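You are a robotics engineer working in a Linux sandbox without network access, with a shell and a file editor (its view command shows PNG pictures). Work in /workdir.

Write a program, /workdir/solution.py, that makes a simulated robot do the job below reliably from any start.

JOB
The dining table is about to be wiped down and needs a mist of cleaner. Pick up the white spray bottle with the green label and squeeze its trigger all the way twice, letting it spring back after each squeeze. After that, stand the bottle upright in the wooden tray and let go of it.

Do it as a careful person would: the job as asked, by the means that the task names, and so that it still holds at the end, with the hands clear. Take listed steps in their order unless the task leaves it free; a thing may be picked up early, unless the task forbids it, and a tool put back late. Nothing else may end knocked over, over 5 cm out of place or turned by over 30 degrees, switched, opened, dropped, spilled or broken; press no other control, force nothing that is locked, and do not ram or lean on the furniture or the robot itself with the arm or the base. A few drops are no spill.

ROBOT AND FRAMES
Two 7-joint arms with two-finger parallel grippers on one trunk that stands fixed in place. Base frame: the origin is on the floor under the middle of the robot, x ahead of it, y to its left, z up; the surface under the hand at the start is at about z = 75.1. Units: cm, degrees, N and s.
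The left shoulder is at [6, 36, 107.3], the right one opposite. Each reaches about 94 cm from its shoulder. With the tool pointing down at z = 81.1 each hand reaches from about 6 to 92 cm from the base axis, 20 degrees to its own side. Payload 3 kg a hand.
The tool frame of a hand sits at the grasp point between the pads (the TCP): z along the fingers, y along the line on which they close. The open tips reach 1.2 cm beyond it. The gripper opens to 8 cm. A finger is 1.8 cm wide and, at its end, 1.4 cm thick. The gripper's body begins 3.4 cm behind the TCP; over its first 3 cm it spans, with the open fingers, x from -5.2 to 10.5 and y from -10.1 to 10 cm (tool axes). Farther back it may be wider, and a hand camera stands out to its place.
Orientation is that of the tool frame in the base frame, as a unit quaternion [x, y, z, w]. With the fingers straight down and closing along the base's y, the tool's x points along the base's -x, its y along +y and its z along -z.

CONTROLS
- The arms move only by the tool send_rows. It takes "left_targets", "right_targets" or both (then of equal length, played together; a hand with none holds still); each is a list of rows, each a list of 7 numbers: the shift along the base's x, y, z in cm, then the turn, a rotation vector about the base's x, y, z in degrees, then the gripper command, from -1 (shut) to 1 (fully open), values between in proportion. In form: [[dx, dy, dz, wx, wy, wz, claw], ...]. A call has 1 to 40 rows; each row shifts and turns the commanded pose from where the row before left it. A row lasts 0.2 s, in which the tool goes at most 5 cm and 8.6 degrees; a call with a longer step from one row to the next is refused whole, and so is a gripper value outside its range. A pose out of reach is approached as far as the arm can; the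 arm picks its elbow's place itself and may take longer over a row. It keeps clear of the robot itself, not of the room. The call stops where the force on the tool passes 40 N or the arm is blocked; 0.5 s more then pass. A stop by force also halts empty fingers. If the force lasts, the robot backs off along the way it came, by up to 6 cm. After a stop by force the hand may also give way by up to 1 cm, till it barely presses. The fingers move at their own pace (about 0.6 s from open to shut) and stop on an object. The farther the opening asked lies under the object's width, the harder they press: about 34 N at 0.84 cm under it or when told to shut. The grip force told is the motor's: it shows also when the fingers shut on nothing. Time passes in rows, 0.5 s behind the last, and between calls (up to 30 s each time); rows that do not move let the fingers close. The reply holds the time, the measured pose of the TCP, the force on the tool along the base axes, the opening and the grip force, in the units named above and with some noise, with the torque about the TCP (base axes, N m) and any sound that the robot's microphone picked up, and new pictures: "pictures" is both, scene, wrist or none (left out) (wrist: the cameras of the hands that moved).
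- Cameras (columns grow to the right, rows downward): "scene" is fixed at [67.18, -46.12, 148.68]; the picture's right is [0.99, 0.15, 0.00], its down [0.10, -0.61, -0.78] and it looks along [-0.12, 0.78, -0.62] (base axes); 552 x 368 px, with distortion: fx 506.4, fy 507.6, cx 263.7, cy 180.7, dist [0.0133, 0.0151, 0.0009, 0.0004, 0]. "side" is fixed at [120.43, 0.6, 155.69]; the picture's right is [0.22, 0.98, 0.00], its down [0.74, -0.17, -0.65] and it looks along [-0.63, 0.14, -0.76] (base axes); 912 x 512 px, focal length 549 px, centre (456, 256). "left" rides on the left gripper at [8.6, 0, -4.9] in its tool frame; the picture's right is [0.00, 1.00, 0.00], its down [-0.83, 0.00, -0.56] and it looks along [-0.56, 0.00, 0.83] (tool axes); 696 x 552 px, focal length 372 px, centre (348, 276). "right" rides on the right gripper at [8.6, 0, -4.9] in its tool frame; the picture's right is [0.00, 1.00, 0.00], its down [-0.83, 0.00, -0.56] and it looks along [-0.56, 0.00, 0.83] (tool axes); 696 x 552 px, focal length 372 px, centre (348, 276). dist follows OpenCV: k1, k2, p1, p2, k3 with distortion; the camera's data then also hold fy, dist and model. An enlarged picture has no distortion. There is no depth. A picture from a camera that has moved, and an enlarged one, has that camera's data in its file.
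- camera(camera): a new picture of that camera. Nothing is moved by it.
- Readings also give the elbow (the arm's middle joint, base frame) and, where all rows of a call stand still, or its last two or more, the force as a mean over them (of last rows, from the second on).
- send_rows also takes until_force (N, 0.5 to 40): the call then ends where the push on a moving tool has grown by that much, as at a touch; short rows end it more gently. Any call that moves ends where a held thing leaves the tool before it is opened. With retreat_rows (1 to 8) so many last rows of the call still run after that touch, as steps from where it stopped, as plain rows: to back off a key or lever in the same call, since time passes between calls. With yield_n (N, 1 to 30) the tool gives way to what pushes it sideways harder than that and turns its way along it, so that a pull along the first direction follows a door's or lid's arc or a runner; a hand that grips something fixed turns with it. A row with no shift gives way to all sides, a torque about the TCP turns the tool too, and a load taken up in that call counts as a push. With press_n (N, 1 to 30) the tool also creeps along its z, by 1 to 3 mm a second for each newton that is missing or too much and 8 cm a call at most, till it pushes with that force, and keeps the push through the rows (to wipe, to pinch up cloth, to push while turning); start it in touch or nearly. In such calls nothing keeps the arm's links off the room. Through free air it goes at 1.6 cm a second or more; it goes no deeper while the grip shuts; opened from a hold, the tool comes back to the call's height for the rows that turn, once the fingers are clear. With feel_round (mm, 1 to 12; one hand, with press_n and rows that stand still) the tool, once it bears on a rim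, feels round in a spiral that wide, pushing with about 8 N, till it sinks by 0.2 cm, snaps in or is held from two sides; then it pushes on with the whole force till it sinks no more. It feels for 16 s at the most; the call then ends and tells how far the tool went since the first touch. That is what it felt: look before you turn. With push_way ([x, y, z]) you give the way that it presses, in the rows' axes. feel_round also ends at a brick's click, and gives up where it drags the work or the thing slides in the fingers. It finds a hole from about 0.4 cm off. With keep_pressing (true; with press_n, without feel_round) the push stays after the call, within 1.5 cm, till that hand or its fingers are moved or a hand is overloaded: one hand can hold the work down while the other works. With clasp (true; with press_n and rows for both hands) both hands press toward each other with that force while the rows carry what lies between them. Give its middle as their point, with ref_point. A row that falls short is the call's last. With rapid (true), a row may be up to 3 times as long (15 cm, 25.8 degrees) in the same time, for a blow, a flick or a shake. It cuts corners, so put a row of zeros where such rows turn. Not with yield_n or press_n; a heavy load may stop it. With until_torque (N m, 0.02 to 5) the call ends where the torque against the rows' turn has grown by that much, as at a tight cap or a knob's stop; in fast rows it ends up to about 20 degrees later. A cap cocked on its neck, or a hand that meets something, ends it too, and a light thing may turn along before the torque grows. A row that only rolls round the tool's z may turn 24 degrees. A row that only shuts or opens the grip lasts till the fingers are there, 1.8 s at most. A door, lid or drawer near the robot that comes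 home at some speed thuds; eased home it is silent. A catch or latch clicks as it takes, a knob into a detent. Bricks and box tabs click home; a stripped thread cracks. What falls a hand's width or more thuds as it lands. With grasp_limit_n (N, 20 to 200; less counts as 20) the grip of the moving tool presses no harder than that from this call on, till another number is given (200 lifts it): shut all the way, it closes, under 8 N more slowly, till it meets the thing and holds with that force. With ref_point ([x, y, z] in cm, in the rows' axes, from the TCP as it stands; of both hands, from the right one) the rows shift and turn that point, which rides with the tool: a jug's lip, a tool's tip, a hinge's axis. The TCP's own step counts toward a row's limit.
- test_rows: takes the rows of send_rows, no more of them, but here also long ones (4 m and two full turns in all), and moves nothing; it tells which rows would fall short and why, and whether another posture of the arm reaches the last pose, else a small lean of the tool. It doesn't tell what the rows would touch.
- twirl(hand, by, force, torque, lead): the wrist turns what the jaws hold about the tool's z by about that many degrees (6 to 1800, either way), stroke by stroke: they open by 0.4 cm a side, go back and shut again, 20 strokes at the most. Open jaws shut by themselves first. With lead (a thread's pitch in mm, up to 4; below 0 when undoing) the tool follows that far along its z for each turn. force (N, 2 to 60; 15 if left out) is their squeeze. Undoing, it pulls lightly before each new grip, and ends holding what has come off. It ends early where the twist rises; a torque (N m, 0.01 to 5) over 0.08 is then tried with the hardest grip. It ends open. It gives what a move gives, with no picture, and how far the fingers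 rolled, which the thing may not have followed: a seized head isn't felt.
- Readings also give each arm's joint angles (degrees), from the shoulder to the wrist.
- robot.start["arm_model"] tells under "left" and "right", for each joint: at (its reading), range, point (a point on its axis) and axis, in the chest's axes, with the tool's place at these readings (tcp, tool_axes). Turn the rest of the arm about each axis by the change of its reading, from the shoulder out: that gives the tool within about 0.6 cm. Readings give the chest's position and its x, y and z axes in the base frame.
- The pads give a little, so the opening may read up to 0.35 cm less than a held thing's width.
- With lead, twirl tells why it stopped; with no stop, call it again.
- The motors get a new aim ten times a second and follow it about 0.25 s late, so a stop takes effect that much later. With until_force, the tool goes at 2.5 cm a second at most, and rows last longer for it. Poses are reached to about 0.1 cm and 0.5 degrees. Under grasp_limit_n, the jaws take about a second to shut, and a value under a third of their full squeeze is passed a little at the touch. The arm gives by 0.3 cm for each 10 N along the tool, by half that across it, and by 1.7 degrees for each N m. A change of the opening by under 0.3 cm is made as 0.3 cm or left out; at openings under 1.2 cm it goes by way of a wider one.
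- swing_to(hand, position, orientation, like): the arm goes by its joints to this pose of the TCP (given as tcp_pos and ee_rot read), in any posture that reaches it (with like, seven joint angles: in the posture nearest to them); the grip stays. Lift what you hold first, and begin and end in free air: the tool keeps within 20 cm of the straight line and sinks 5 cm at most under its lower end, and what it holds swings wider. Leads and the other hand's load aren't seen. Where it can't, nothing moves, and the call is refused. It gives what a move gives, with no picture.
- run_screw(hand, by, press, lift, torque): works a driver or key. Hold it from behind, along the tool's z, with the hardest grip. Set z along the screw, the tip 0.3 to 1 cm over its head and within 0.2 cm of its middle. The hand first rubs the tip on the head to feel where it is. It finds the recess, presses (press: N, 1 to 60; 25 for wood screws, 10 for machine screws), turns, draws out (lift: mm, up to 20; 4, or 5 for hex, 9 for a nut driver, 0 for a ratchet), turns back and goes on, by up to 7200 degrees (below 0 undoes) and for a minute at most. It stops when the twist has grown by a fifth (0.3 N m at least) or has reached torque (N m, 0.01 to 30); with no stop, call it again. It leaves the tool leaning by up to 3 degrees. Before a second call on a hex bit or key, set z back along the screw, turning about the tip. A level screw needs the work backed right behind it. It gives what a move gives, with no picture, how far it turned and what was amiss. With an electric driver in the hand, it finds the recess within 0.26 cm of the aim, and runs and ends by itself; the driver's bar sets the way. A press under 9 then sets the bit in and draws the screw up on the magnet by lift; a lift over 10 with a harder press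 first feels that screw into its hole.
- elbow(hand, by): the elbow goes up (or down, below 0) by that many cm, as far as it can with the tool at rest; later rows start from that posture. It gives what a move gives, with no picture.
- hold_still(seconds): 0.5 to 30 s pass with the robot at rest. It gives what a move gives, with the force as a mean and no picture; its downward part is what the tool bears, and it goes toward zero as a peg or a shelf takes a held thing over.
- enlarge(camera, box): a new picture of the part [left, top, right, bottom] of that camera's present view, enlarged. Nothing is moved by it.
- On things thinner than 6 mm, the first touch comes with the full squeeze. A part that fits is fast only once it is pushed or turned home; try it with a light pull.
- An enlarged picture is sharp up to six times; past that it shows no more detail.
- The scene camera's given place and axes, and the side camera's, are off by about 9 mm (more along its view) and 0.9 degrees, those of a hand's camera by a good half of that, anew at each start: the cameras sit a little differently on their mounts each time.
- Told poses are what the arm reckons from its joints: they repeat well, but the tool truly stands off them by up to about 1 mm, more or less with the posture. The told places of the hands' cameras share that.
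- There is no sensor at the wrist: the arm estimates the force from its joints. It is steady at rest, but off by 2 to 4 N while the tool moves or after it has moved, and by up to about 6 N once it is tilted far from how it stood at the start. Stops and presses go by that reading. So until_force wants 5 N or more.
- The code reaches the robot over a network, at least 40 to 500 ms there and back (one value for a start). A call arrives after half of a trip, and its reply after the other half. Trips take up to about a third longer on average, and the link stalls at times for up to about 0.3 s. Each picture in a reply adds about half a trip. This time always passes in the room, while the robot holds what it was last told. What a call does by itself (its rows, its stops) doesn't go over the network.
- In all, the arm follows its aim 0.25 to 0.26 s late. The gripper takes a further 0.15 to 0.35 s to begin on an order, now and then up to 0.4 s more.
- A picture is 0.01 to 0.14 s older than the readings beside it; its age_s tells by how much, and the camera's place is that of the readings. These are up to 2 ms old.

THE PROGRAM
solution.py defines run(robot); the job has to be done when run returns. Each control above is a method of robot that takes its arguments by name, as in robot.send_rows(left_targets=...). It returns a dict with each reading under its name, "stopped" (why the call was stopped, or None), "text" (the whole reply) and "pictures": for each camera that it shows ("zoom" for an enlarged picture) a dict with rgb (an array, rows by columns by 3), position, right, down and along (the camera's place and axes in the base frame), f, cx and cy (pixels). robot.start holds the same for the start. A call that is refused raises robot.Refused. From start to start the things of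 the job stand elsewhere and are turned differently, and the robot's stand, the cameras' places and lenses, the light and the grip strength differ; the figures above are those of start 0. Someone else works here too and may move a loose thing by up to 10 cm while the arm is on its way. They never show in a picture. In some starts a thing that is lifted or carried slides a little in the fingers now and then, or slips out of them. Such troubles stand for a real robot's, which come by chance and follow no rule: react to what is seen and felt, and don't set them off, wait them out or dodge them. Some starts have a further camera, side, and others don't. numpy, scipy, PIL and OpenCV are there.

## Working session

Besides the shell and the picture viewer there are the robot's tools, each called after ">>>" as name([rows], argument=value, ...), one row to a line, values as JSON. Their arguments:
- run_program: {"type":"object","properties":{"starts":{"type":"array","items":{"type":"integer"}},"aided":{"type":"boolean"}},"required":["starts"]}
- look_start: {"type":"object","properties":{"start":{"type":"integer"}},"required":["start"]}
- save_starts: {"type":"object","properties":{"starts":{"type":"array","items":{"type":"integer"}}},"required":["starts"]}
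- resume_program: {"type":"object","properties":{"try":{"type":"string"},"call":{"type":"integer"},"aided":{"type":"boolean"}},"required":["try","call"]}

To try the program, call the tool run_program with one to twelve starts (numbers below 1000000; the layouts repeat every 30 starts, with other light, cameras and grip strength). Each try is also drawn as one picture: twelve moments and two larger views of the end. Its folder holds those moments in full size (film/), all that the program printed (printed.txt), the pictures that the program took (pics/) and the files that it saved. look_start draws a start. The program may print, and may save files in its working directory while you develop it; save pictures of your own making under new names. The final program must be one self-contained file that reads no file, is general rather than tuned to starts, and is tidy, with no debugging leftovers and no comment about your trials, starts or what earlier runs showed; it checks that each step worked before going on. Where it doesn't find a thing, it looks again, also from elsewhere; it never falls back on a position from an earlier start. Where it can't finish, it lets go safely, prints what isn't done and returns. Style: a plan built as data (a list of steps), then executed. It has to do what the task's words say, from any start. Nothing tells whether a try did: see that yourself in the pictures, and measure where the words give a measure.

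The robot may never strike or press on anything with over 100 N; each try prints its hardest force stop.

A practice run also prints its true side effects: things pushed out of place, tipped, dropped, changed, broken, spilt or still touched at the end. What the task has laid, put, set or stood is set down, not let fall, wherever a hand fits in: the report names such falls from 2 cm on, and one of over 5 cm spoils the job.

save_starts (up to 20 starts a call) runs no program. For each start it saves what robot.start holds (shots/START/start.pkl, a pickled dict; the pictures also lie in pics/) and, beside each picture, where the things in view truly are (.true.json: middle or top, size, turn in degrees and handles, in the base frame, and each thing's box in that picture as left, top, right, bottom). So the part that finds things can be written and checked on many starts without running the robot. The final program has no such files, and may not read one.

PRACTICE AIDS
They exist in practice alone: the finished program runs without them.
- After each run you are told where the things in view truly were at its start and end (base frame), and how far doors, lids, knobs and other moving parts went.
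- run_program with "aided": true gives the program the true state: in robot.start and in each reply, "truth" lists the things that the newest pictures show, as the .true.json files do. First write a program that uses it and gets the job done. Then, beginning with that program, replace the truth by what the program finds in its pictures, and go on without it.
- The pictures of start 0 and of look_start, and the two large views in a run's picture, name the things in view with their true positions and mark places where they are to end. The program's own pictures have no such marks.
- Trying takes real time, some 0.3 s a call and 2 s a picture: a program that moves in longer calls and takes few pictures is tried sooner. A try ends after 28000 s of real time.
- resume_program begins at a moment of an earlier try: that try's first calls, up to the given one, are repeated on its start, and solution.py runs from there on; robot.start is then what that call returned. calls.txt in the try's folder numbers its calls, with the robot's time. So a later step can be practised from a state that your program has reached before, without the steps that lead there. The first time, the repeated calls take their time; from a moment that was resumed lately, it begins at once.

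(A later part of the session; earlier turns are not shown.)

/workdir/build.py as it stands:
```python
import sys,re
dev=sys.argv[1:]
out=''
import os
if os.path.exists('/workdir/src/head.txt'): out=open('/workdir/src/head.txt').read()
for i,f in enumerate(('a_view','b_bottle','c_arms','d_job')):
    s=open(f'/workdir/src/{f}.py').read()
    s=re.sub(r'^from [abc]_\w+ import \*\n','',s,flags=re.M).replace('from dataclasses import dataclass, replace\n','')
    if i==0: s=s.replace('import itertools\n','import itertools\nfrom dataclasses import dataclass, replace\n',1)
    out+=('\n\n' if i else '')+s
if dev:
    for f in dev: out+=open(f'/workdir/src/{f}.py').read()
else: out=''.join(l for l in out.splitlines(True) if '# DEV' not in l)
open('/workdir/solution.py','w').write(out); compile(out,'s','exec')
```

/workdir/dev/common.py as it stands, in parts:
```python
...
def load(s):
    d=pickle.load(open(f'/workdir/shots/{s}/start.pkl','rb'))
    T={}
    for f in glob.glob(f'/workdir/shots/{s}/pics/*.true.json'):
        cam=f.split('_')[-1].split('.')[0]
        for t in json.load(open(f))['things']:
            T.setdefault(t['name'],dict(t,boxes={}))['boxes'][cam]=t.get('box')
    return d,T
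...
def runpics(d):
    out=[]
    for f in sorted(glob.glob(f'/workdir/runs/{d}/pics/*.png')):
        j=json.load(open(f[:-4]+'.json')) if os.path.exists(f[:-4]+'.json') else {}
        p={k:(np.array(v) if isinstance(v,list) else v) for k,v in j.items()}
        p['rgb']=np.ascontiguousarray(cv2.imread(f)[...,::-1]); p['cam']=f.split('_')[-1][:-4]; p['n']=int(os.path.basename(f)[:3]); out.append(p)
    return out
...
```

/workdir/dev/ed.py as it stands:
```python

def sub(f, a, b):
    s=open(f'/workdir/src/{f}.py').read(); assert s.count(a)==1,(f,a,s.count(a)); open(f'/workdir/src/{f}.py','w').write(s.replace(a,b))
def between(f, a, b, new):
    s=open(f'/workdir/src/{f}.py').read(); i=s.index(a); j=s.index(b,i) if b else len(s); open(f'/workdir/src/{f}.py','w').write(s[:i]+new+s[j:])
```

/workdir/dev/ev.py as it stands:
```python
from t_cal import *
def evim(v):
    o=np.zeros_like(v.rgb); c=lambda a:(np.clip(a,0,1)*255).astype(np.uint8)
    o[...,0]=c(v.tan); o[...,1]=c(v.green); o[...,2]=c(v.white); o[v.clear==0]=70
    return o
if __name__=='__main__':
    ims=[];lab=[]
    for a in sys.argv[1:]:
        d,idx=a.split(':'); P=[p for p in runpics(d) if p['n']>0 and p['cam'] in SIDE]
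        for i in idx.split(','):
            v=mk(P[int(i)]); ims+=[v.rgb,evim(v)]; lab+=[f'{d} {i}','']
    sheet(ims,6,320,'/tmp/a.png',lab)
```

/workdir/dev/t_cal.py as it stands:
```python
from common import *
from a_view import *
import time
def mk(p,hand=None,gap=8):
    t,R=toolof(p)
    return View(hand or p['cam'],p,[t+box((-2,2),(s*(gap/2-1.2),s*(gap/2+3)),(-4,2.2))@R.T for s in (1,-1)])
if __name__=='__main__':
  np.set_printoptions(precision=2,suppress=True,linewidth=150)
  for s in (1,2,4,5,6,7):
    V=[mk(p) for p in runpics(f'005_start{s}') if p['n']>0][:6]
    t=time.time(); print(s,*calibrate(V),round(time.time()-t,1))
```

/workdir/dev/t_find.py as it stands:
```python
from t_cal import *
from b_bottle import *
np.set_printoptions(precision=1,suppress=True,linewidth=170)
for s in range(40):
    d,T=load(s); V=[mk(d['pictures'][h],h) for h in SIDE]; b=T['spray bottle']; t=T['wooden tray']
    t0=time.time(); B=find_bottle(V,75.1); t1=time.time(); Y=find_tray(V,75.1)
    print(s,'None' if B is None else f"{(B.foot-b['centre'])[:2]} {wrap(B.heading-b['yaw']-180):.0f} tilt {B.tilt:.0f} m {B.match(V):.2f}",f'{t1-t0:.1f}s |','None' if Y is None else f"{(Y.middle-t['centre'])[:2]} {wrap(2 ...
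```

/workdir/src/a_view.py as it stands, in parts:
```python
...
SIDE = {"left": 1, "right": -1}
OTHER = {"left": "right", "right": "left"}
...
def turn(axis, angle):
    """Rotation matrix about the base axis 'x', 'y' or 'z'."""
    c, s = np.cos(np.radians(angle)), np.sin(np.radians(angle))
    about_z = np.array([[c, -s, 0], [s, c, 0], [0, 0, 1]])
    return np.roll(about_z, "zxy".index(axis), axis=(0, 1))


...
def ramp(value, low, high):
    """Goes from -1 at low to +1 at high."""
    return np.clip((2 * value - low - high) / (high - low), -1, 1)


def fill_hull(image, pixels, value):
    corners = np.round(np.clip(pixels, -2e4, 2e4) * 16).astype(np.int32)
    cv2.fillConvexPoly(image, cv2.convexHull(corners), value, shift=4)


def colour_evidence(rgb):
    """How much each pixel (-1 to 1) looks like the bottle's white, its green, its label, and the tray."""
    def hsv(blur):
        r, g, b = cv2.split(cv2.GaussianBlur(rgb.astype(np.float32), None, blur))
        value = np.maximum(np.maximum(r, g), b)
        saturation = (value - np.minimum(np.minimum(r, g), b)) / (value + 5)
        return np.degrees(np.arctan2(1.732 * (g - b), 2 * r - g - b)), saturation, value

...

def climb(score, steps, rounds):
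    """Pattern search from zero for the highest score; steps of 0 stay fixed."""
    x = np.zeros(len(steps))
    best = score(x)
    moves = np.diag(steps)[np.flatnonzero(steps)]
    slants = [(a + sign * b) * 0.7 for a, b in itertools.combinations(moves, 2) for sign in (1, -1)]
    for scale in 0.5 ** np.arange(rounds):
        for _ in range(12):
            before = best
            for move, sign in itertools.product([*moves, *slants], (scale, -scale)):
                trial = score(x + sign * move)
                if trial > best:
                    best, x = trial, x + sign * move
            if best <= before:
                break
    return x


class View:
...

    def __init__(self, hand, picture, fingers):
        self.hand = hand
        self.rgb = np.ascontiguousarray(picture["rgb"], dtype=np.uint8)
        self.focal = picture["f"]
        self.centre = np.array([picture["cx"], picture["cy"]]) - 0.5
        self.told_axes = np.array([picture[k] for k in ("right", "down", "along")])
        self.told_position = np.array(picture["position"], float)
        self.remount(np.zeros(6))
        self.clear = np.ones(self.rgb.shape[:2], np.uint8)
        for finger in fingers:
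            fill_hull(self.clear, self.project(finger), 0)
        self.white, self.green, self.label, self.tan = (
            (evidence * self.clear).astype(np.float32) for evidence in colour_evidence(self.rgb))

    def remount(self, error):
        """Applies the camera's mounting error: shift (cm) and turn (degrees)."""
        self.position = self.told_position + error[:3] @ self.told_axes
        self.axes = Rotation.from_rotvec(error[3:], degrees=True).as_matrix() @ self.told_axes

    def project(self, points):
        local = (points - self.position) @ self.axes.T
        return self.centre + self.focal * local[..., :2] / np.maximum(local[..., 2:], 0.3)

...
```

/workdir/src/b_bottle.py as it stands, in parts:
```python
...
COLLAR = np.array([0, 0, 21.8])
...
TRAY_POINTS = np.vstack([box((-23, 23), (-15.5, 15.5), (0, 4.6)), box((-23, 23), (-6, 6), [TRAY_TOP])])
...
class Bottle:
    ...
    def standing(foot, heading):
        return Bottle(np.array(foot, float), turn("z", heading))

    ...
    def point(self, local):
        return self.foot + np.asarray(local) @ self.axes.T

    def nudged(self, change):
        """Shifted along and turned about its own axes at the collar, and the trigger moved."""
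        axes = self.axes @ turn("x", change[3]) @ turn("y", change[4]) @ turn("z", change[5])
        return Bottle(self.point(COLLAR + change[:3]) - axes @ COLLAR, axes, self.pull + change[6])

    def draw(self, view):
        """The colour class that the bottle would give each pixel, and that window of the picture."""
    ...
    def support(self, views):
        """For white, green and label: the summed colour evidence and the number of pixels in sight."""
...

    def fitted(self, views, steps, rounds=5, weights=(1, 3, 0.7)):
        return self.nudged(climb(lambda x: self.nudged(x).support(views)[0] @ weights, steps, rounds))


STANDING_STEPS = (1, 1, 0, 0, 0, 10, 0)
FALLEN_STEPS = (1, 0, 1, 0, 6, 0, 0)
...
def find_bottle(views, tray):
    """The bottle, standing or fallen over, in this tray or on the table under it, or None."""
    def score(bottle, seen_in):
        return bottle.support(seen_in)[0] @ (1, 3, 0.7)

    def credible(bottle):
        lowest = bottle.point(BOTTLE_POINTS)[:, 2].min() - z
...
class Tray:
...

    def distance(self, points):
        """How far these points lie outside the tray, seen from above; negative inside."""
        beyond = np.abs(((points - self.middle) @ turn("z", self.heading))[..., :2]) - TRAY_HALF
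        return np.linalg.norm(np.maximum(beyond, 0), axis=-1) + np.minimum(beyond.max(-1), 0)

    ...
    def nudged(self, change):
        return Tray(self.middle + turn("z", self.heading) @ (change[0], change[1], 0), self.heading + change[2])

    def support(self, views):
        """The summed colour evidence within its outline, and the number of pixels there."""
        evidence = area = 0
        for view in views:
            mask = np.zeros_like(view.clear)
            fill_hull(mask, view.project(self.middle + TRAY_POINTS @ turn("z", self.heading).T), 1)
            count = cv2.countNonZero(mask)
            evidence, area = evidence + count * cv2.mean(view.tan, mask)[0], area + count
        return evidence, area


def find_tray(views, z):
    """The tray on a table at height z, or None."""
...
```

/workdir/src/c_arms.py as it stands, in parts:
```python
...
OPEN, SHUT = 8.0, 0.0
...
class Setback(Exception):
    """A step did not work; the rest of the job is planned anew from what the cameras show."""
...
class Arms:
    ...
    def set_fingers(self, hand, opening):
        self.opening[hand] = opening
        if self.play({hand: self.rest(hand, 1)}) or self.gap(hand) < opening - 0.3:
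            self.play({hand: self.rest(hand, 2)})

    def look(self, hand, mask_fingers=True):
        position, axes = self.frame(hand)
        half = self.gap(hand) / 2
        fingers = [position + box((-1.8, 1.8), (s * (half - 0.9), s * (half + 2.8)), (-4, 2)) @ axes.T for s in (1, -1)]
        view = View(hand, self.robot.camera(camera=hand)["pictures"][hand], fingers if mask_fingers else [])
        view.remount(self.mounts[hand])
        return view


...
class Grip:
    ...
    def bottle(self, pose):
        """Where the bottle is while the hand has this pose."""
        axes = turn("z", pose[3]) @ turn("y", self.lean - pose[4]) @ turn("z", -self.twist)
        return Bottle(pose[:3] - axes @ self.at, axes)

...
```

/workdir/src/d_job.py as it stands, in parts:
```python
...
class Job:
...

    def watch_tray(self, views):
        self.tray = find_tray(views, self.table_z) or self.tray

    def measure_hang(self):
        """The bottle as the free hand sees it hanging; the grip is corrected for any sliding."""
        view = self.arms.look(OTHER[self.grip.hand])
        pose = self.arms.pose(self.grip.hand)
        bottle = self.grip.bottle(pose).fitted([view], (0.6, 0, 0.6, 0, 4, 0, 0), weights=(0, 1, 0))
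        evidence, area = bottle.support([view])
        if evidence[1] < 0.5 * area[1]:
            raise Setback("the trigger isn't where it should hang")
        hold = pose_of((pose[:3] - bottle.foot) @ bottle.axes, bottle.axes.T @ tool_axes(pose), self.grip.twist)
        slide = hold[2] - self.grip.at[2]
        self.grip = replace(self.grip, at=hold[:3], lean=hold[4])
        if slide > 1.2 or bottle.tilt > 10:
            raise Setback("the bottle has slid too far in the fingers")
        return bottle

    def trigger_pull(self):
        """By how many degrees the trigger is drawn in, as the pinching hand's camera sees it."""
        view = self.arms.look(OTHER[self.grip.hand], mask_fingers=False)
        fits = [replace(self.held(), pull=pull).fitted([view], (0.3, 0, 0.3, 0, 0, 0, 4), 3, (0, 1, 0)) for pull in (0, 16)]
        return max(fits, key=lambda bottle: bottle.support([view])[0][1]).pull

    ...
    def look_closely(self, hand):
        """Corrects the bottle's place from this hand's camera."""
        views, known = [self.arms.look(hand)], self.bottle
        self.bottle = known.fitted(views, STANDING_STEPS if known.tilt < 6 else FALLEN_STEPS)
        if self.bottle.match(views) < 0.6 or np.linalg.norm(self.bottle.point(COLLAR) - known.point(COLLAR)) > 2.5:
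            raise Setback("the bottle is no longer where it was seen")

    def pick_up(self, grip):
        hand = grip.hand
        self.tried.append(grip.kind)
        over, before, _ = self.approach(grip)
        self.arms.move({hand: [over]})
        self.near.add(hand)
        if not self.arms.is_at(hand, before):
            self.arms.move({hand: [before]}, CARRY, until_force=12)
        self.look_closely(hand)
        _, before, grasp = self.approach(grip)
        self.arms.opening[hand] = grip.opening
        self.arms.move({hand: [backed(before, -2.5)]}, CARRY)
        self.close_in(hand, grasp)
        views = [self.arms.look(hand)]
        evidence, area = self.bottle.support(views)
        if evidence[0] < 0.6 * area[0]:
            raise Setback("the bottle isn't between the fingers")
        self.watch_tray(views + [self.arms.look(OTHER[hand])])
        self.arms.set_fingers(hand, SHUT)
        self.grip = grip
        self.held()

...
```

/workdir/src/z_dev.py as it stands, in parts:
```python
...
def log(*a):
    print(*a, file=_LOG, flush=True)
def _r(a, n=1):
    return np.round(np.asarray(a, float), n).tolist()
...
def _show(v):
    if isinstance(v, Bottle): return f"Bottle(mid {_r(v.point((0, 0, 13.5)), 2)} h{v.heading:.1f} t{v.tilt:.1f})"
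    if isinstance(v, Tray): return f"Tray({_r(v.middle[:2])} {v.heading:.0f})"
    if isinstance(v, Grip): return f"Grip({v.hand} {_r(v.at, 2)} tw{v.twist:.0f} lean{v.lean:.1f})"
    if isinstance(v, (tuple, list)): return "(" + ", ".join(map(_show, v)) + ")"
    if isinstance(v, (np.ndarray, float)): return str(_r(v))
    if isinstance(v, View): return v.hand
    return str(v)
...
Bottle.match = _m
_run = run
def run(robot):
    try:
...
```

View /tmp/a.png

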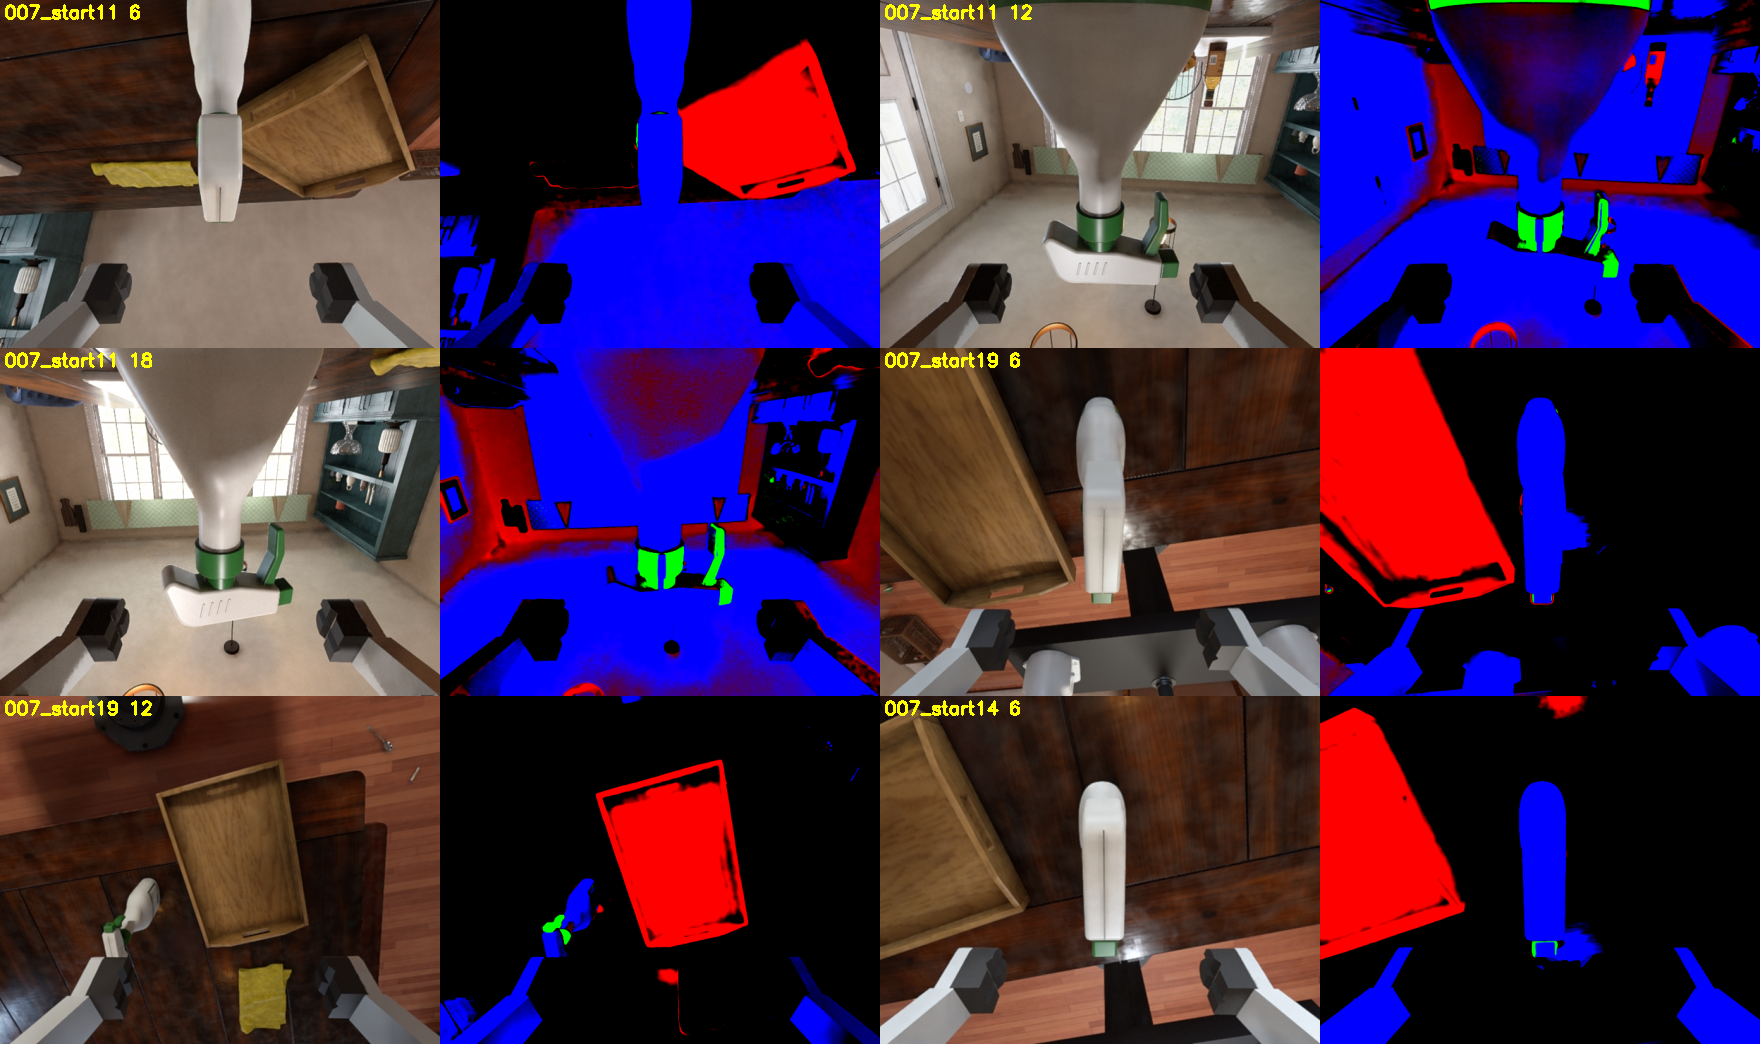

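```bash
cd /workdir/dev; python3 - <<'E'
from ev import *
from b_bottle import *
def px(d,i,pts):
    P=[p for p in runpics(d) if p['n']>0 and p['cam'] in SIDE]; im=cv2.GaussianBlur(P[i]['rgb'],None,1.5)
    print(d,i,[im[int(y*696/440),int(x*696/440)].tolist() for x,y in pts])
px('007_start19',6,[(222,250),(222,180),(220,90)])
px('007_start14',6,[(224,252),(215,180),(222,100)])
px('007_start11',12,[(220,222),(205,222),(240,60),(280,210)])
px('006_start8',11,[(147,270),(155,315),(150,335),(250,325),(225,300)])
px('006_start8',10,[(178,270),(170,300),(168,325),(140,335)])
# greenness of white parts and of green parts over all shots
for s in range(40):
    d,T=load(s); b=T['spray bottle']; B=Bottle.standing([*b['centre'][:2],75.1],b['yaw']+180); o=[]
    for h in SIDE:
        v=mk(d['pictures'][h],h); c,w=B.draw(v)
        if not c.size: continue
        c=c*v.clear[w]; im=cv2.GaussianBlur(v.rgb.astype(np.float32),None,0.8)[w]
        ex=(im[...,1]-np.maximum(im[...,0],im[...,2]))/(im[...,1]+15)
        for k in (1,2):
            m=cv2.erode((c==k).astype(np.uint8),np.ones((5,5) if k==1 else (3,3),np.uint8))>0
            o.append(round(float(np.percentile(ex[m],75)),2) if m.sum()>10 else None)
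    print(s,o,end=' | ')
E
```

```text
007_start19 6 [[153, 168, 141], [180, 171, 160], [168, 170, 172]]
007_start14 6 [[132, 163, 142], [192, 182, 172], [209, 212, 213]]
007_start11 12 [[155, 169, 154], [40, 84, 39], [98, 85, 73], [60, 87, 62]]
006_start8 11 [[15, 36, 11], [25, 40, 22], [7, 20, 6], [15, 19, 12], [18, 24, 15]]
006_start8 10 [[20, 42, 17], [35, 37, 26], [45, 63, 39], [13, 31, 10]]
0 [-0.04, 0.48, -0.08, 0.43] | 1 [-0.01, 0.48] | 2 [-0.12, None, -0.05, 0.47] | 3 [-0.01, None, -0.04, 0.46] | 4 [None, None, -0.08, 0.43] | 5 [-0.11, None, -0.03, 0.39] | 6 [-0.06, None, -0.07, 0.44] | 7 [-0.06, None, -0.05, 0.51] | 8 [-0.03, 0.29] | 9 [-0.04, None, 0.0, 0.46] | 10 [-0.06, 0.46] | 11 [-0.04, None, -0.02, None] | 12 [None, None, -0.08, 0.43] | 13 [0.12, None, -0.01, None] | 14 [-0.01, None, -0.03, None] | 15 [None, None, -0.02, 0.47] | 16 [-0.05, None, -0.04, 0.45] | 17 [None, None, -0.07, 0.48] | 18 [0.02, None, -0.05, 0.48] | 19 [-0.02, None, -0.06, None] | 20 [-0.07, None, -0.02, 0.47] | 21 [None, None, -0.02, None] | 22 [None, None, -0.03, 0.35] | 23 [-0.04, None] | 24 [-0.01, 0.49, 0.01, 0.49] | 25 [0.19, None, -0.04, 0.46] | 26 [0.02, None, -0.02, None] | 27 [None, None, -0.02, 0.42] | 28 [None, None, -0.04, 0.44] | 29 [-0.03, 0.34, -0.02, 0.44] | 30 [-0.11, None, -0.07, 0.36] | 31 [-0.04, 0.36] | 32 [None, None, -0.06, 0.48] | 33 [0.26, None, -0.05, 0.44] | 34 [-0.03, 0.43] | 35 [-0.02, None, -0.06, 0.35] | 36 [None, None, 0.01, 0.48] | 37 [-0.08, -0.09, -0.07, -0.43] | 38 [None, None, -0.02, 0.42] | 39 [-0.02, None, -0.02, 0.41] | 
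```

```bash
cd /workdir; ./lg 007_start4 | grep -v -e PIC -e match | cut -c1-170 | sed -n '5,75p'; grep -h '< trigger_pull' runs/007_*/log.txt | awk '{printf "%s ", $3}'
```

```text
< look_around None (Bottle(mid [49.38,-15.42,88.61] h165.3 t0.0),Tray([78.6,30.2] 84),75.1,46.8,420)
   16.8 l[48,54,122] n11 r[48,-54,122] n11 F [1,-1,-0] [-2,1,-1] gap 7.99 7.99 g 0 0  B[49.6,-15.4,88.6] h165 t0
   TEST left_targets every row is in reach
> pick_up (Grip(left [0,0,25.33] tw0 lean15.0))
   22.8 l[51.3,-15.9,109.8] n19 F [1,0,-0] [-2,1,0] gap 7.99 7.99 g 0 0  B[49.6,-15.4,88.6] h165 t0
   24.3 l[51.2,-16,107.8] n3 F [1,1,2] [-2,1,-0] gap 7.99 7.99 g 0 0  B[49.6,-15.4,88.6] h165 t0
   25.9 l[50.9,-16,105.3] n3 F [0,1,2] [-2,1,0] gap 7.99 7.99 g 0 0  B[49.6,-15.4,88.6] h165 t0
   29.3 l[49.7,-15.8,100.4] n14 F [1,0,1] [-1,1,-0] gap 7.99 7.99 g 0 0  B[49.6,-15.4,88.6] h165 t0
> watch_tray ((left,right))
< watch_tray None (Tray([79.4,31.5] 82),84)
   31.4 l[49.7,-15.8,100.4] n1 F [1,0,1] [-2,1,-0] gap 2.41 7.99 g 30 0  B[49.5,-15.6,88.6] h165 t1
< pick_up None Bottle(mid [49.64,-15.69,88.61] h164.9 t0.0)
> carry ([74,-4,75.1],0,6.5)
   35.7 l[61.6,-10,104.5] n37 F [2,-0,0] [-2,2,0] gap 0.0 7.99 g 23 0  B[59.9,-11.1,88.6] h-113 t0 STOP 19 (left hand): the held thing left the tool; the commanded pose i
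< SETBACK carry STOP 19 (left hand): the held thing left the tool; the commanded pose is now the measured one
> make_safe ()
   37.1 l[61.6,-10,104.5] n1 F [0,-0,-0] [-2,2,0] gap 7.99 7.99 g 0 0  B[59.9,-11.1,88.6] h-113 t0
   38.8 l[61.9,-8,111.7] n5 F [0,-1,-1] [-2,2,0] gap 7.99 7.99 g 0 0  B[59.9,-11.1,88.6] h-113 t0
> look_around ()
   42.4 l[56,32,132] n14 r[56,-14,132] n14 F [1,1,1] [-2,-0,0] gap 7.99 7.99 g 0 0  B[59.9,-11.1,88.6] h-113 t0
< look_around None (Bottle(mid [59.77,-10.84,88.61] h-112.8 t0.0),Tray([78.7,30] 84),75.1,46.8,420)
   46.1 l[48,54,122] n11 r[47.9,-54,122] n11 F [0,-2,1] [-1,0,1] gap 7.99 7.99 g 0 0  B[59.9,-11.1,88.6] h-113 t0
   TEST left_targets every row is in reach
> pick_up (Grip(left [0,0,25.33] tw0 lean15.0))
   50.9 l[60.4,-9,109.8] n16 F [0,-1,1] [-0,0,1] gap 7.99 7.99 g 0 0  B[59.9,-11.1,88.6] h-113 t0
   52.3 l[60.6,-9.1,107.7] n3 F [0,0,0] [0,-0,0] gap 7.99 7.99 g 0 0  B[59.9,-11.1,88.6] h-113 t0
   53.9 l[60.6,-9.9,105.3] n3 F [1,-1,1] [0,0,0] gap 7.99 7.99 g 0 0  B[59.9,-11.1,88.6] h-113 t0
   57.4 l[60.2,-11,100.5] n14 F [-1,0,0] [0,1,0] gap 7.99 7.99 g 0 0  B[59.9,-11.1,88.6] h-113 t0
> watch_tray ((left,right))
< watch_tray None (Tray([78.7,31.4] 85),70)
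   59.5 l[60.1,-11,100.5] n1 F [-1,1,0] [0,1,0] gap 2.41 7.99 g 30 0  B[60,-11.1,88.6] h-113 t0
< pick_up None Bottle(mid [60.14,-11.07,88.61] h-113.6 t0.0)
> carry ([74,-4,75.1],0,6.5)
   60.9 l[61.6,-10.3,104.5] n24 F [0,0,-1] [0,0,0] gap 0.0 7.99 g 24 0  B[59.8,-11.2,88.6] h-114 t0 STOP 5 (left hand): the held thing left the tool; the commanded pose i
< SETBACK carry STOP 5 (left hand): the held thing left the tool; the commanded pose is now the measured one
> make_safe ()
   62.4 l[61.6,-10.3,104.5] n1 F [1,-0,0] [-0,0,1] gap 7.96 7.99 g 0 0  B[59.7,-11.1,88.6] h-114 t0
   64.0 l[62.1,-8.4,111.8] n5 F [0,-0,1] [-0,0,0] gap 7.96 7.99 g 0 0  B[59.7,-11.1,88.6] h-114 t0
> look_around ()
   67.5 l[55.9,32.1,131.9] n14 r[55.9,-14,132] n14 F [1,2,0] [0,1,2] gap 7.96 7.99 g 0 0  B[59.7,-11.1,88.6] h-114 t0
< look_around None (Bottle(mid [59.58,-10.96,88.61] h-113.4 t0.0),Tray([78.6,30.2] 83),75.1,46.8,420)
   71.2 l[48,54,122] n11 r[48,-53.9,122] n11 F [0,0,0] [-1,1,0] gap 7.96 7.99 g 0 0  B[59.7,-11.1,88.6] h-114 t0
   TEST left_targets every row is in reach
> pick_up (Grip(left [0,0,25] tw0 lean0.0))
   76.1 l[59.6,-11,108] n17 F [1,1,0] [-1,1,0] gap 7.96 7.99 g 0 0  B[59.7,-11.1,88.6] h-114 t0
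   77.9 l[60,-10.9,105.1] n4 F [-1,-0,0] [-1,2,0] gap 7.96 7.99 g 0 0  B[59.7,-11.1,88.6] h-114 t0
   81.4 l[60,-10.9,100.2] n14 F [0,1,2] [-1,1,0] gap 7.96 7.99 g 0 0  B[59.7,-11.1,88.6] h-114 t0
> watch_tray ((left,right))
< watch_tray None (Tray([78.7,31.4] 86),66)
   83.6 l[60,-10.9,100.2] n1 F [1,2,0] [-1,1,0] gap 2.41 7.99 g 30 0  B[59.8,-11.2,88.6] h-115 t0
< pick_up None Bottle(mid [60.01,-10.93,88.61] h-114.1 t0.0)
> carry ([72,0,75.1],-15,6.5)
   88.7 l[72,0.1,106.6] n22 F [-0,0,-7] [-1,1,1] gap 2.41 7.99 g 30 0  B[72.2,-0.1,95] h-15 t0
> reach_for_trigger ()
   92.2 r[71.4,-7.8,102.8] n14 F [1,-2,-7] [-0,2,2] gap 2.41 7.99 g 30 0  B[72.2,-0.1,95] h-15 t0
> measure_hang ()
< measure_hang Bottle(mid [71.78,0.1,94.97] h-14.9 t1.9) Grip(left [-0.17,-0,25.09] tw0 lean1.6)
   94.0 r[72.5,-3.8,102.5] n4 F [0,-0,-8] [-1,3,1] gap 2.41 7.99 g 30 0  B[72.2,-0.1,95] h-15 t0
   96.6 r[73.4,-0.5,102.7] n10 F [0,-0,-8] [-0,2,1] gap 2.41 7.99 g 30 0  B[72.2,-0.1,94.9] h-15 t0
> squeeze ()
   98.8 r[72.9,-0.4,102.6] n5 F [1,1,-5] [1,4,3] gap 2.41 5.29 g 30 30  B[72.3,-0.2,95] h-15 t0 trig 20.0 heard: click
> trigger_pull ()
< trigger_pull 19.4 
   100.9 r[73.3,-0.5,102.8] n5 F [1,1,-6] [-0,5,3] gap 2.41 7.99 g 30 0  B[72.2,-0.2,94.9] h-15 t0
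> trigger_pull ()
< trigger_pull -4.0 
> squeeze ()
   103.6 r[72.9,-0.4,102.7] n5 F [-2,-1,-7] [3,5,2] gap 2.41 5.33 g 30 31  B[72.3,-0.2,95.1] h-15 t1 trig 20.0 heard: click
> trigger_pull ()
< trigger_pull 18.7 
   105.7 r[73.3,-0.5,102.8] n5 F [0,0,-7] [0,5,2] gap 2.41 7.99 g 30 0  B[72.3,-0.1,95] h-15 t1
20.4 0.6 20.3 0.7 20.0 -1.1 19.3 -0.7 20.7 2.2 20.7 1.2 19.4 -4.0 18.7 -4.1 20.0 0.7 19.7 0.4 
```

```bash
cd /workdir; python3 - <<'E'
import sys,re; sys.path.insert(0,'dev')
from ed import *
between('a_view','    def hsv(blur):','def climb(','''    def shades(blur):
        r, g, b = cv2.split(cv2.GaussianBlur(rgb.astype(np.float32), None, blur))
        value = np.maximum(np.maximum(r, g), b)
        saturation = (value - np.minimum(np.minimum(r, g), b)) / (value + 5)
        hue = np.degrees(np.arctan2(1.732 * (g - b), 2 * r - g - b))
        return hue, saturation, value, (g - np.maximum(r, b)) / (g + 15)

    hue, saturation, value, greenness = shades(0.8)
    white = np.minimum(-ramp(saturation, 0.22, 0.38), ramp(value, 65, 115))
    green = ramp(greenness, 0.01, 0.15)
    label = np.maximum(np.maximum(white, green), np.minimum(ramp(hue, 30, 45), 0))
    hue, saturation, value, _ = shades(2.0)
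    tan = np.minimum(np.minimum(ramp(hue, 20, 25), -ramp(hue, 37, 42)), ramp(value, 40, 75))
    return white, green, label, tan * np.clip(ramp(saturation, -0.05, 0.45), 0, 1)


''')
between('a_view','        self.clear = np.ones(','    def remount(','''        self.upward = self.told_axes[2, 2] > 0  # against the pale room only the green parts stand out
        self.clear = np.ones(self.rgb.shape[:2], np.uint8)
        for finger in [] if self.upward else fingers:
            fill_hull(self.clear, self.project(finger), 0)
        trusted = (0, 1, 0, 0) if self.upward else (1, 1, 1, 1)
        self.white, self.green, self.label, self.tan = (
            (trust * evidence * self.clear).astype(np.float32) for trust, evidence in zip(trusted, colour_evidence(self.rgb)))

''')
sub('c_arms','def look(self, hand, mask_fingers=True):','def look(self, hand):')
sub('c_arms','fingers if mask_fingers else [])','fingers)')
sub('d_job',', mask_fingers=False','')
sub('d_job',', weights=(0, 1, 0))',')')
sub('d_job','(0.3, 0, 0.3, 0, 0, 0, 4), 3, (0, 1, 0))','(0.3, 0, 0.3, 0, 0, 0, 4), 3)')
sub('d_job','key=lambda bottle: bottle.support([view])[0][1])','key=lambda bottle: bottle.score([view]))')
between('b_bottle','    def fitted(self','STANDING_STEPS =','''    def score(self, views):
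        return self.support(views)[0] @ (1, 3, 0.7)

    def fitted(self, views, steps, rounds=5):
        return self.nudged(climb(lambda x: self.nudged(x).score(views), steps, rounds))

    def shows_in(self, view):
        """Whether a view from close by has the bottle in this place."""
        evidence, area = self.support([view])
        return evidence[1] > 0.2 * area[1] if view.upward else evidence[0] > 0.6 * area[0]


''')
sub('b_bottle','''    def score(bottle, seen_in):
        return bottle.support(seen_in)[0] @ (1, 3, 0.7)

''','')
s=open('src/b_bottle.py').read(); s=re.sub(r'(?<![.\w ])score\((\w+), ',r'\1.score(',s); s=re.sub(r'(?<!def) score\((\w+), ',r' \1.score(',s); open('src/b_bottle.py','w').write(s)
sub('d_job','''        evidence, area = bottle.support([view])
        if evidence[1] < 0.5 * area[1]:
''','''        if not bottle.shows_in(view):
''')
between('d_job','        views, known = [self.arms.look(hand)]','            raise Setback("the bottle is no longer','''        view, known = self.arms.look(hand), self.bottle
        self.bottle = known.fitted([view], STANDING_STEPS if known.tilt < 6 else FALLEN_STEPS)
        if not self.bottle.shows_in(view) or np.linalg.norm(self.bottle.point(COLLAR) - known.point(COLLAR)) > 2.5:
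''')
between('d_job','        views = [self.arms.look(hand)]\n','        self.arms.set_fingers(hand, SHUT)','''        view = self.arms.look(hand)
        if not self.bottle.shows_in(view):
            raise Setback("the bottle isn't between the fingers")
        self.watch_tray([view, self.arms.look(OTHER[hand])])
''')
between('d_job','    def watch_tray(','    def measure_hang','''    def watch_tray(self, views):
        """Takes note if these views show the tray to have been moved."""
        tray = find_tray(views, self.table_z)
        if tray and self.tray.distance(tray.outline()).max() > 2.5:
            self.tray = tray

''')
sub('b_bottle','''    def distance(self, points):''','''    def outline(self):
        return self.middle + TRAY_POINTS @ turn("z", self.heading).T

    def distance(self, points):''')
sub('b_bottle','view.project(self.middle + TRAY_POINTS @ turn("z", self.heading).T)','view.project(self.outline())')
sub('z_dev','_run = run\n','''_shows = Bottle.shows_in
def _s(self, view):
    e, a = self.support([view]); log("   shows", int(view.upward), _r(e / (a + 1), 2), _show(self)); return _shows(self, view)
Bottle.shows_in = _s
_run = run
''')
E
grep -n "score" src/b_bottle.py; python3 build.py z_dev; cd dev; sed -i 's/find_bottle(V,75.1)/find_bottle(V,Tray(np.array([*t["centre"][:2],75.1]),t["yaw"]))/' t_find.py; python3 t_find.py | cut -d'|' -f1 | paste - - -
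```

```text
112:    def score(self, views):
116:        return self.nudged(climb(lambda x: self.nudged(x).score(views), steps, rounds))
160:            guesses.sort(key=lambda guess: -guess.score([view]))
164:        best = max(rough, key=lambda bottle: bottle.score(views))
168:            best = propped if propped.score(views) > 1.06 * best.score(views) else best
173:    return max(found, key=lambda bottle: bottle.score(views), default=None)
0 [0.2 0.1] 0 tilt 0 m 0.92 0.4s 	1 [-0.4  0.1] -0 tilt 0 m 0.91 0.3s 	2 [0.8 0.4] -1 tilt 0 m 0.78 1.4s 
3 [-0.7  0.4] 1 tilt 0 m 0.91 0.5s 	4 [-0.7  0. ] -3 tilt 0 m 0.81 0.4s 	5 [-0.5 -0.8] -1 tilt 0 m 0.84 0.4s 
6 [ 0.1 -0.6] -1 tilt 0 m 0.83 0.5s 	7 [-0.5 -0.2] -2 tilt 0 m 0.83 0.5s 	8 [ 0.2 -0.5] 0 tilt 0 m 0.90 0.2s 
9 [ 0.3 -0.3] 1 tilt 0 m 0.86 0.5s 	10 [ 0.2 -0.7] -1 tilt 0 m 0.81 0.3s 	11 [ 0.3 -0.6] 0 tilt 0 m 0.76 1.5s 
12 [-0.8 -0.8] 0 tilt 0 m 0.90 0.4s 	13 None 1.1s 	14 None 1.4s 
15 [-0.1  0.4] -0 tilt 0 m 0.91 0.5s 	16 [ 0.2 -0. ] 2 tilt 0 m 0.95 0.4s 	17 [-0.  -1.4] 0 tilt 0 m 0.72 1.4s 
18 [ 0.  -0.1] -1 tilt 0 m 0.90 0.4s 	19 None 1.3s 	20 [-0.3 -0.6] -1 tilt 0 m 0.77 1.3s 
21 None 1.2s 	22 [ 1.  -0.3] -7 tilt 0 m 0.81 0.3s 	23 None 0.7s 
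24 [-0.1 -0.4] -1 tilt 0 m 0.82 0.5s 	25 None 1.3s 	26 None 1.2s 
27 None 1.3s 	28 [-0.3 -0.1] 0 tilt 0 m 0.90 0.4s 	29 [-0.6  0.1] -1 tilt 0 m 0.85 0.4s 
30 [ 0.7 -0.3] 2 tilt 0 m 0.85 0.4s 	31 [0.4 0.1] -1 tilt 0 m 0.90 0.2s 	32 [-0.2 -0.5] -1 tilt 0 m 0.76 1.3s 
33 None 1.5s 	34 [ 0.4 -0.5] -0 tilt 0 m 0.87 0.2s 	35 [-0.1  0.5] 3 tilt 0 m 0.92 0.4s 
36 [-0.3  0.8] -11 tilt 0 m 0.83 0.6s 	37 None 1.6s 	38 [-0.1 -0. ] -0 tilt 0 m 0.94 0.5s 
39 [ 0.9 -0.6] 2 tilt 0 m 0.94 0.4s 		
```

>>> run_program(starts=[11,19,14,9,10,12,15,16], aided=true)

```text
start 11: the program ran to its end; ended at 115 s after 61 calls; force stops 0; side effects: none; picture: runs/008_start11/film.png
truly, at the start (base frame, cm): spray bottle middle [82.0, -11.0, 88.6], turned -99.0 degrees; spray bottle trigger middle [82.6, -7.3, 97.6], turned to -0.0 degrees (shut 0.0, open 20.0); wooden tray middle [62.9, 25.9, 78.2], turned -56.0 degrees
truly, at the end (base frame, cm): spray bottle middle [64.8, 24.6, 89.5], turned 180.0 degrees; spray bottle trigger middle [68.5, 24.6, 98.5], turned to -0.0 degrees (shut 0.0, open 20.0); wooden tray middle [62.9, 25.9, 78.2], turned -56.0 degrees
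truly, parts that move: spray bottle trigger turns from 0 (shut) to 20 (open) degrees: -0 at the start, -0 to 20 on the way, -0 at the end
Done: the trigger was squeezed twice and the bottle stands in the tray.

start 19: the program ran to its end; ended at 89 s after 45 calls; force stops 0; side effects: none; picture: runs/008_start19/film.png
truly, at the start (base frame, cm): spray bottle middle [74.0, 7.6, 88.6], turned -11.0 degrees; spray bottle trigger middle [70.4, 8.3, 97.6], turned to -0.0 degrees (shut 0.0, open 20.0); wooden tray middle [68.6, 35.0, 78.2], turned 5.0 degrees
truly, at the end (base frame, cm): spray bottle middle [69.6, 32.9, 89.5], turned 180.0 degrees; spray bottle trigger middle [73.3, 32.9, 98.5], turned to -0.0 degrees (shut 0.0, open 20.0); wooden tray middle [68.6, 35.0, 78.2], turned 5.0 degrees
truly, parts that move: spray bottle trigger turns from 0 (shut) to 20 (open) degrees: -0 at the start, -0 to 20 on the way, -0 at the end
Done: the trigger was squeezed twice and the bottle stands in the tray.

start 14: the program ran to its end; ended at 109 s after 65 calls; force stops 0; side effects: none; picture: runs/008_start14/film.png
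truly, at the start (base frame, cm): spray bottle middle [73.7, -7.2, 88.6], turned -12.0 degrees; spray bottle trigger middle [70.1, -6.4, 97.6], turned to -0.0 degrees (shut 0.0, open 20.0); wooden tray middle [74.9, 33.6, 78.2], turned -83.0 degrees
truly, at the end (base frame, cm): spray bottle middle [75.8, 31.6, 89.5], turned 180.0 degrees; spray bottle trigger middle [79.5, 31.6, 98.5], turned to -0.0 degrees (shut 0.0, open 20.0); wooden tray middle [74.9, 33.6, 78.2], turned -83.0 degrees
truly, parts that move: spray bottle trigger turns from 0 (shut) to 20 (open) degrees: -0 at the start, -0 to 20 on the way, -0 at the end
Setback: the left hand fell short of its aim
Done: the trigger was squeezed twice and the bottle stands in the tray.

start 9: the program ran to its end; ended at 75 s after 43 calls; force stops 0; side effects: none; picture: runs/008_start9/film.png
truly, at the start (base frame, cm): spray bottle middle [59.8, -5.0, 88.6], turned 98.0 degrees; spray bottle trigger middle [60.4, -8.6, 97.6], turned to -0.0 degrees (shut 0.0, open 20.0); wooden tray middle [74.8, 30.5, 78.2], turned 104.0 degrees
truly, at the end (base frame, cm): spray bottle middle [77.4, 29.1, 89.5], turned 180.0 degrees; spray bottle trigger middle [81.0, 29.1, 98.5], turned to -0.0 degrees (shut 0.0, open 20.0); wooden tray middle [74.8, 30.5, 78.2], turned 104.0 degrees
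truly, parts that move: spray bottle trigger turns from 0 (shut) to 20 (open) degrees: -0 at the start, -0 to 20 on the way, -0 at the end
Done: the trigger was squeezed twice and the bottle stands in the tray.

start 10: the program ran to its end; ended at 71 s after 43 calls; force stops 0; side effects: none; picture: runs/008_start10/film.png
truly, at the start (base frame, cm): spray bottle middle [53.3, -9.4, 88.6], turned -35.0 degrees; spray bottle trigger middle [50.3, -7.3, 97.6], turned to -0.0 degrees (shut 0.0, open 20.0); wooden tray middle [63.3, 15.7, 78.2], turned -178.0 degrees
truly, at the end (base frame, cm): spray bottle middle [64.5, 13.7, 89.5], turned 180.0 degrees; spray bottle trigger middle [68.2, 13.7, 98.5], turned to -0.0 degrees (shut 0.0, open 20.0); wooden tray middle [63.3, 15.7, 78.2], turned -178.0 degrees
truly, parts that move: spray bottle trigger turns from 0 (shut) to 20 (open) degrees: -0 at the start, -0 to 20 on the way, -0 at the end
Done: the trigger was squeezed twice and the bottle stands in the tray.

start 12: the program ran to its end; ended at 248 s after 181 calls; force stops 1, the hardest at 45 N; side effects: spray tipped; spray on the floor; spray trigger was pressed out of turn; spray was dropped, not set down; spray bottle was let fall 13 cm into its place; picture: runs/008_start12/film.png
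truly, at the start (base frame, cm): spray bottle middle [54.3, -13.8, 88.6], turned -128.0 degrees; spray bottle trigger middle [56.5, -10.9, 97.6], turned to -0.0 degrees (shut 0.0, open 20.0); wooden tray middle [68.1, 26.0, 78.2], turned -90.0 degrees
truly, at the end (base frame, cm): spray bottle middle [52.6, -2.2, 2.7], turned -169.0 degrees; spray bottle trigger middle [54.5, 7.3, 2.5], turned to -0.0 degrees (shut 0.0, open 20.0); wooden tray middle [68.2, 26.2, 78.2], turned -90.0 degrees
truly, parts that move: spray bottle trigger turns from 0 (shut) to 20 (open) degrees: -0 at the start, -0 to 20 on the way, -0 at the end
Setback: the trigger was not seen to spring back
Setback: the spray bottle isn't in sight
Setback: the spray bottle isn't in sight
Setback: the spray bottle isn't in sight
Setback: the spray bottle isn't in sight
Setback: the spray bottle isn't in sight
Setback: the spray bottle isn't in sight
Setback: the spray bottle isn't in sight
Setback: the spray bottle isn't in sight
Not done: 1 of 2 squeezes and standing the bottle in the tray

start 15: the program ran to its end; ended at 103 s after 59 calls; force stops 0; side effects: none; picture: runs/008_start15/film.png
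truly, at the start (base frame, cm): spray bottle middle [63.6, -14.9, 88.6], turned -71.0 degrees; spray bottle trigger middle [62.4, -11.4, 97.6], turned to -0.0 degrees (shut 0.0, open 20.0); wooden tray middle [58.5, 30.8, 78.2], turned -62.0 degrees; dirty fork middle [52.0, -50.1, 76.2], turned -8.0 degrees
truly, at the end (base frame, cm): spray bottle middle [59.6, 29.0, 89.5], turned -180.0 degrees; spray bottle trigger middle [63.3, 29.0, 98.5], turned to -0.0 degrees (shut 0.0, open 20.0); wooden tray middle [58.5, 30.8, 78.2], turned -62.0 degrees
truly, parts that move: spray bottle trigger turns from 0 (shut) to 20 (open) degrees: -0 at the start, -0 to 20 on the way, -0 at the end
Setback: stopped in row 20 (right hand): the held thing left the tool; the commanded pose is now the measured one
Done: the trigger was squeezed twice and the bottle stands in the tray.

start 16: the program ran to its end; ended at 77 s after 50 calls; force stops 0; side effects: none; picture: runs/008_start16/film.png
truly, at the start (base frame, cm): spray bottle middle [63.1, -18.7, 88.6], turned 41.0 degrees; spray bottle trigger middle [60.3, -21.1, 97.6], turned to -0.0 degrees (shut 0.0, open 20.0); wooden tray middle [72.4, 23.2, 78.2], turned -169.0 degrees
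truly, at the end (base frame, cm): spray bottle middle [62.8, 15.2, 89.5], turned 180.0 degrees; spray bottle trigger middle [66.5, 15.2, 98.5], turned to -0.0 degrees (shut 0.0, open 20.0); wooden tray middle [72.4, 23.2, 78.2], turned -169.0 degrees
truly, parts that move: spray bottle trigger turns from 0 (shut) to 20 (open) degrees: -0 at the start, -0 to 20 on the way, -0 at the end
Done: the trigger was squeezed twice and the bottle stands in the tray.
```

```bash
cd /workdir; cat > dev/sumry.py <<'E'
import sys,glob,re
for d in sorted(glob.glob(f'/workdir/runs/{sys.argv[1]}_*'),key=lambda d:int(d.split('start')[-1])):
    t=open(d+'/log.txt').read()
    m=re.findall(r'match ([-\d.]+)',t); m=[x for i,x in enumerate(m) if i==0 or x!=m[i-1]]
    sh=[(b if u=='1' else a) for u,a,b in re.findall(r'shows (\d) \[([-\d.]+), ([-\d.]+)',t)]
    gr=[f'{h[0]}{z[:2]}/{tw}/{float(l):.0f}' for h,z,tw,l in re.findall(r'> pick_up \(Grip\((\w+) \[\S+ \S+ (\S+)\] tw(\S+) lean([-\d.]+)',t)]
    sq=[f'{max(float(a),float(b))}/{g}N/{tr}' for a,b,g,tr in re.findall(r'gap ([\d.]+) ([\d.]+) g (\d\d) \d\d(?:.*trig ([-\d.]+))?',t)]
    hang=re.findall(r'< measure_hang.*Grip\(\w+ \[(\S+), \S+ (\S+)\]',t)
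    print(d.split('start')[-1],*gr,'m',*m,'sh',*sh,'hang',*[h[1] for h in hang],'sq',*sq,'pull',*[round(float(x)) for x in re.findall(r'< trigger_pull (\S+)',t)],'cov',*re.findall(r'< watch_tray.*, (\d+)\)',t))
E
python3 dev/sumry.py 008
```

```text
9 l25/0/0 m 0.93 0.72 -0.2 sh 0.99 1.0 0.76 hang 25.01 sq 5.08/33N/20.0 5.14/33N/20.0 pull 18 -4 16 -5 cov 45 87
10 r25/0/0 m 0.89 0.78 -0.27 sh 0.98 0.81 0.66 hang 24.89 sq 5.29/38N/20.0 5.29/38N/20.0 pull 19 -2 19 -3 cov 94 81
11 r25/0/30 l25/0/0 m 0.83 0.85 sh 0.97 0.85 0.98 0.83 0.64 hang 25.13 sq 5.28/38N/20.0 5.26/37N/20.0 pull 20 2 20 1 cov 94 77 93
12 l25/0/15 m 0.83 -0.93 0.0 -0.93 -0.88 -0.93 -0.85 -0.93 0.0 -0.33 0.0 -0.93 0.0 -0.93 0.0 -0.93 0.0 sh 0.97 0.8 0.61 hang 25.37 sq 5.29/39N/20.0 pull -10 13 15 cov 53
14 l25/0/-15 l25/0/0 m 0.76 -0.05 0.92 0.61 -0.26 0.94 sh 0.99 0.93 0.99 0.9 0.71 hang 25.03 sq 5.28/42N/20.0 5.28/42N/20.0 pull 20 0 20 0 cov 89 63 94
15 r25/0/15 l25/0/0 m 0.91 0.82 0.89 sh 0.99 0.99 1.0 0.96 0.73 hang 24.74 sq 5.3/28N/20.0 5.33/28N/20.0 pull 19 -3 19 -3 cov 93 80 97
16 r25/180/0 m 0.94 0.64 -0.18 0.68 -0.17 0.81 sh 0.98 0.86 0.71 hang 24.94 sq 5.29/37N/20.0 5.29/37N/20.0 pull 18 -6 18 -6 cov 96 89
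19 l25/0/0 m 0.67 -0.22 0.64 -0.01 0.84 0.88 sh 0.98 0.84 0.55 hang 25.0 sq 5.28/37N/20.0 5.28/37N/20.0 pull 19 12 -7 19 -6 cov 73 88
```

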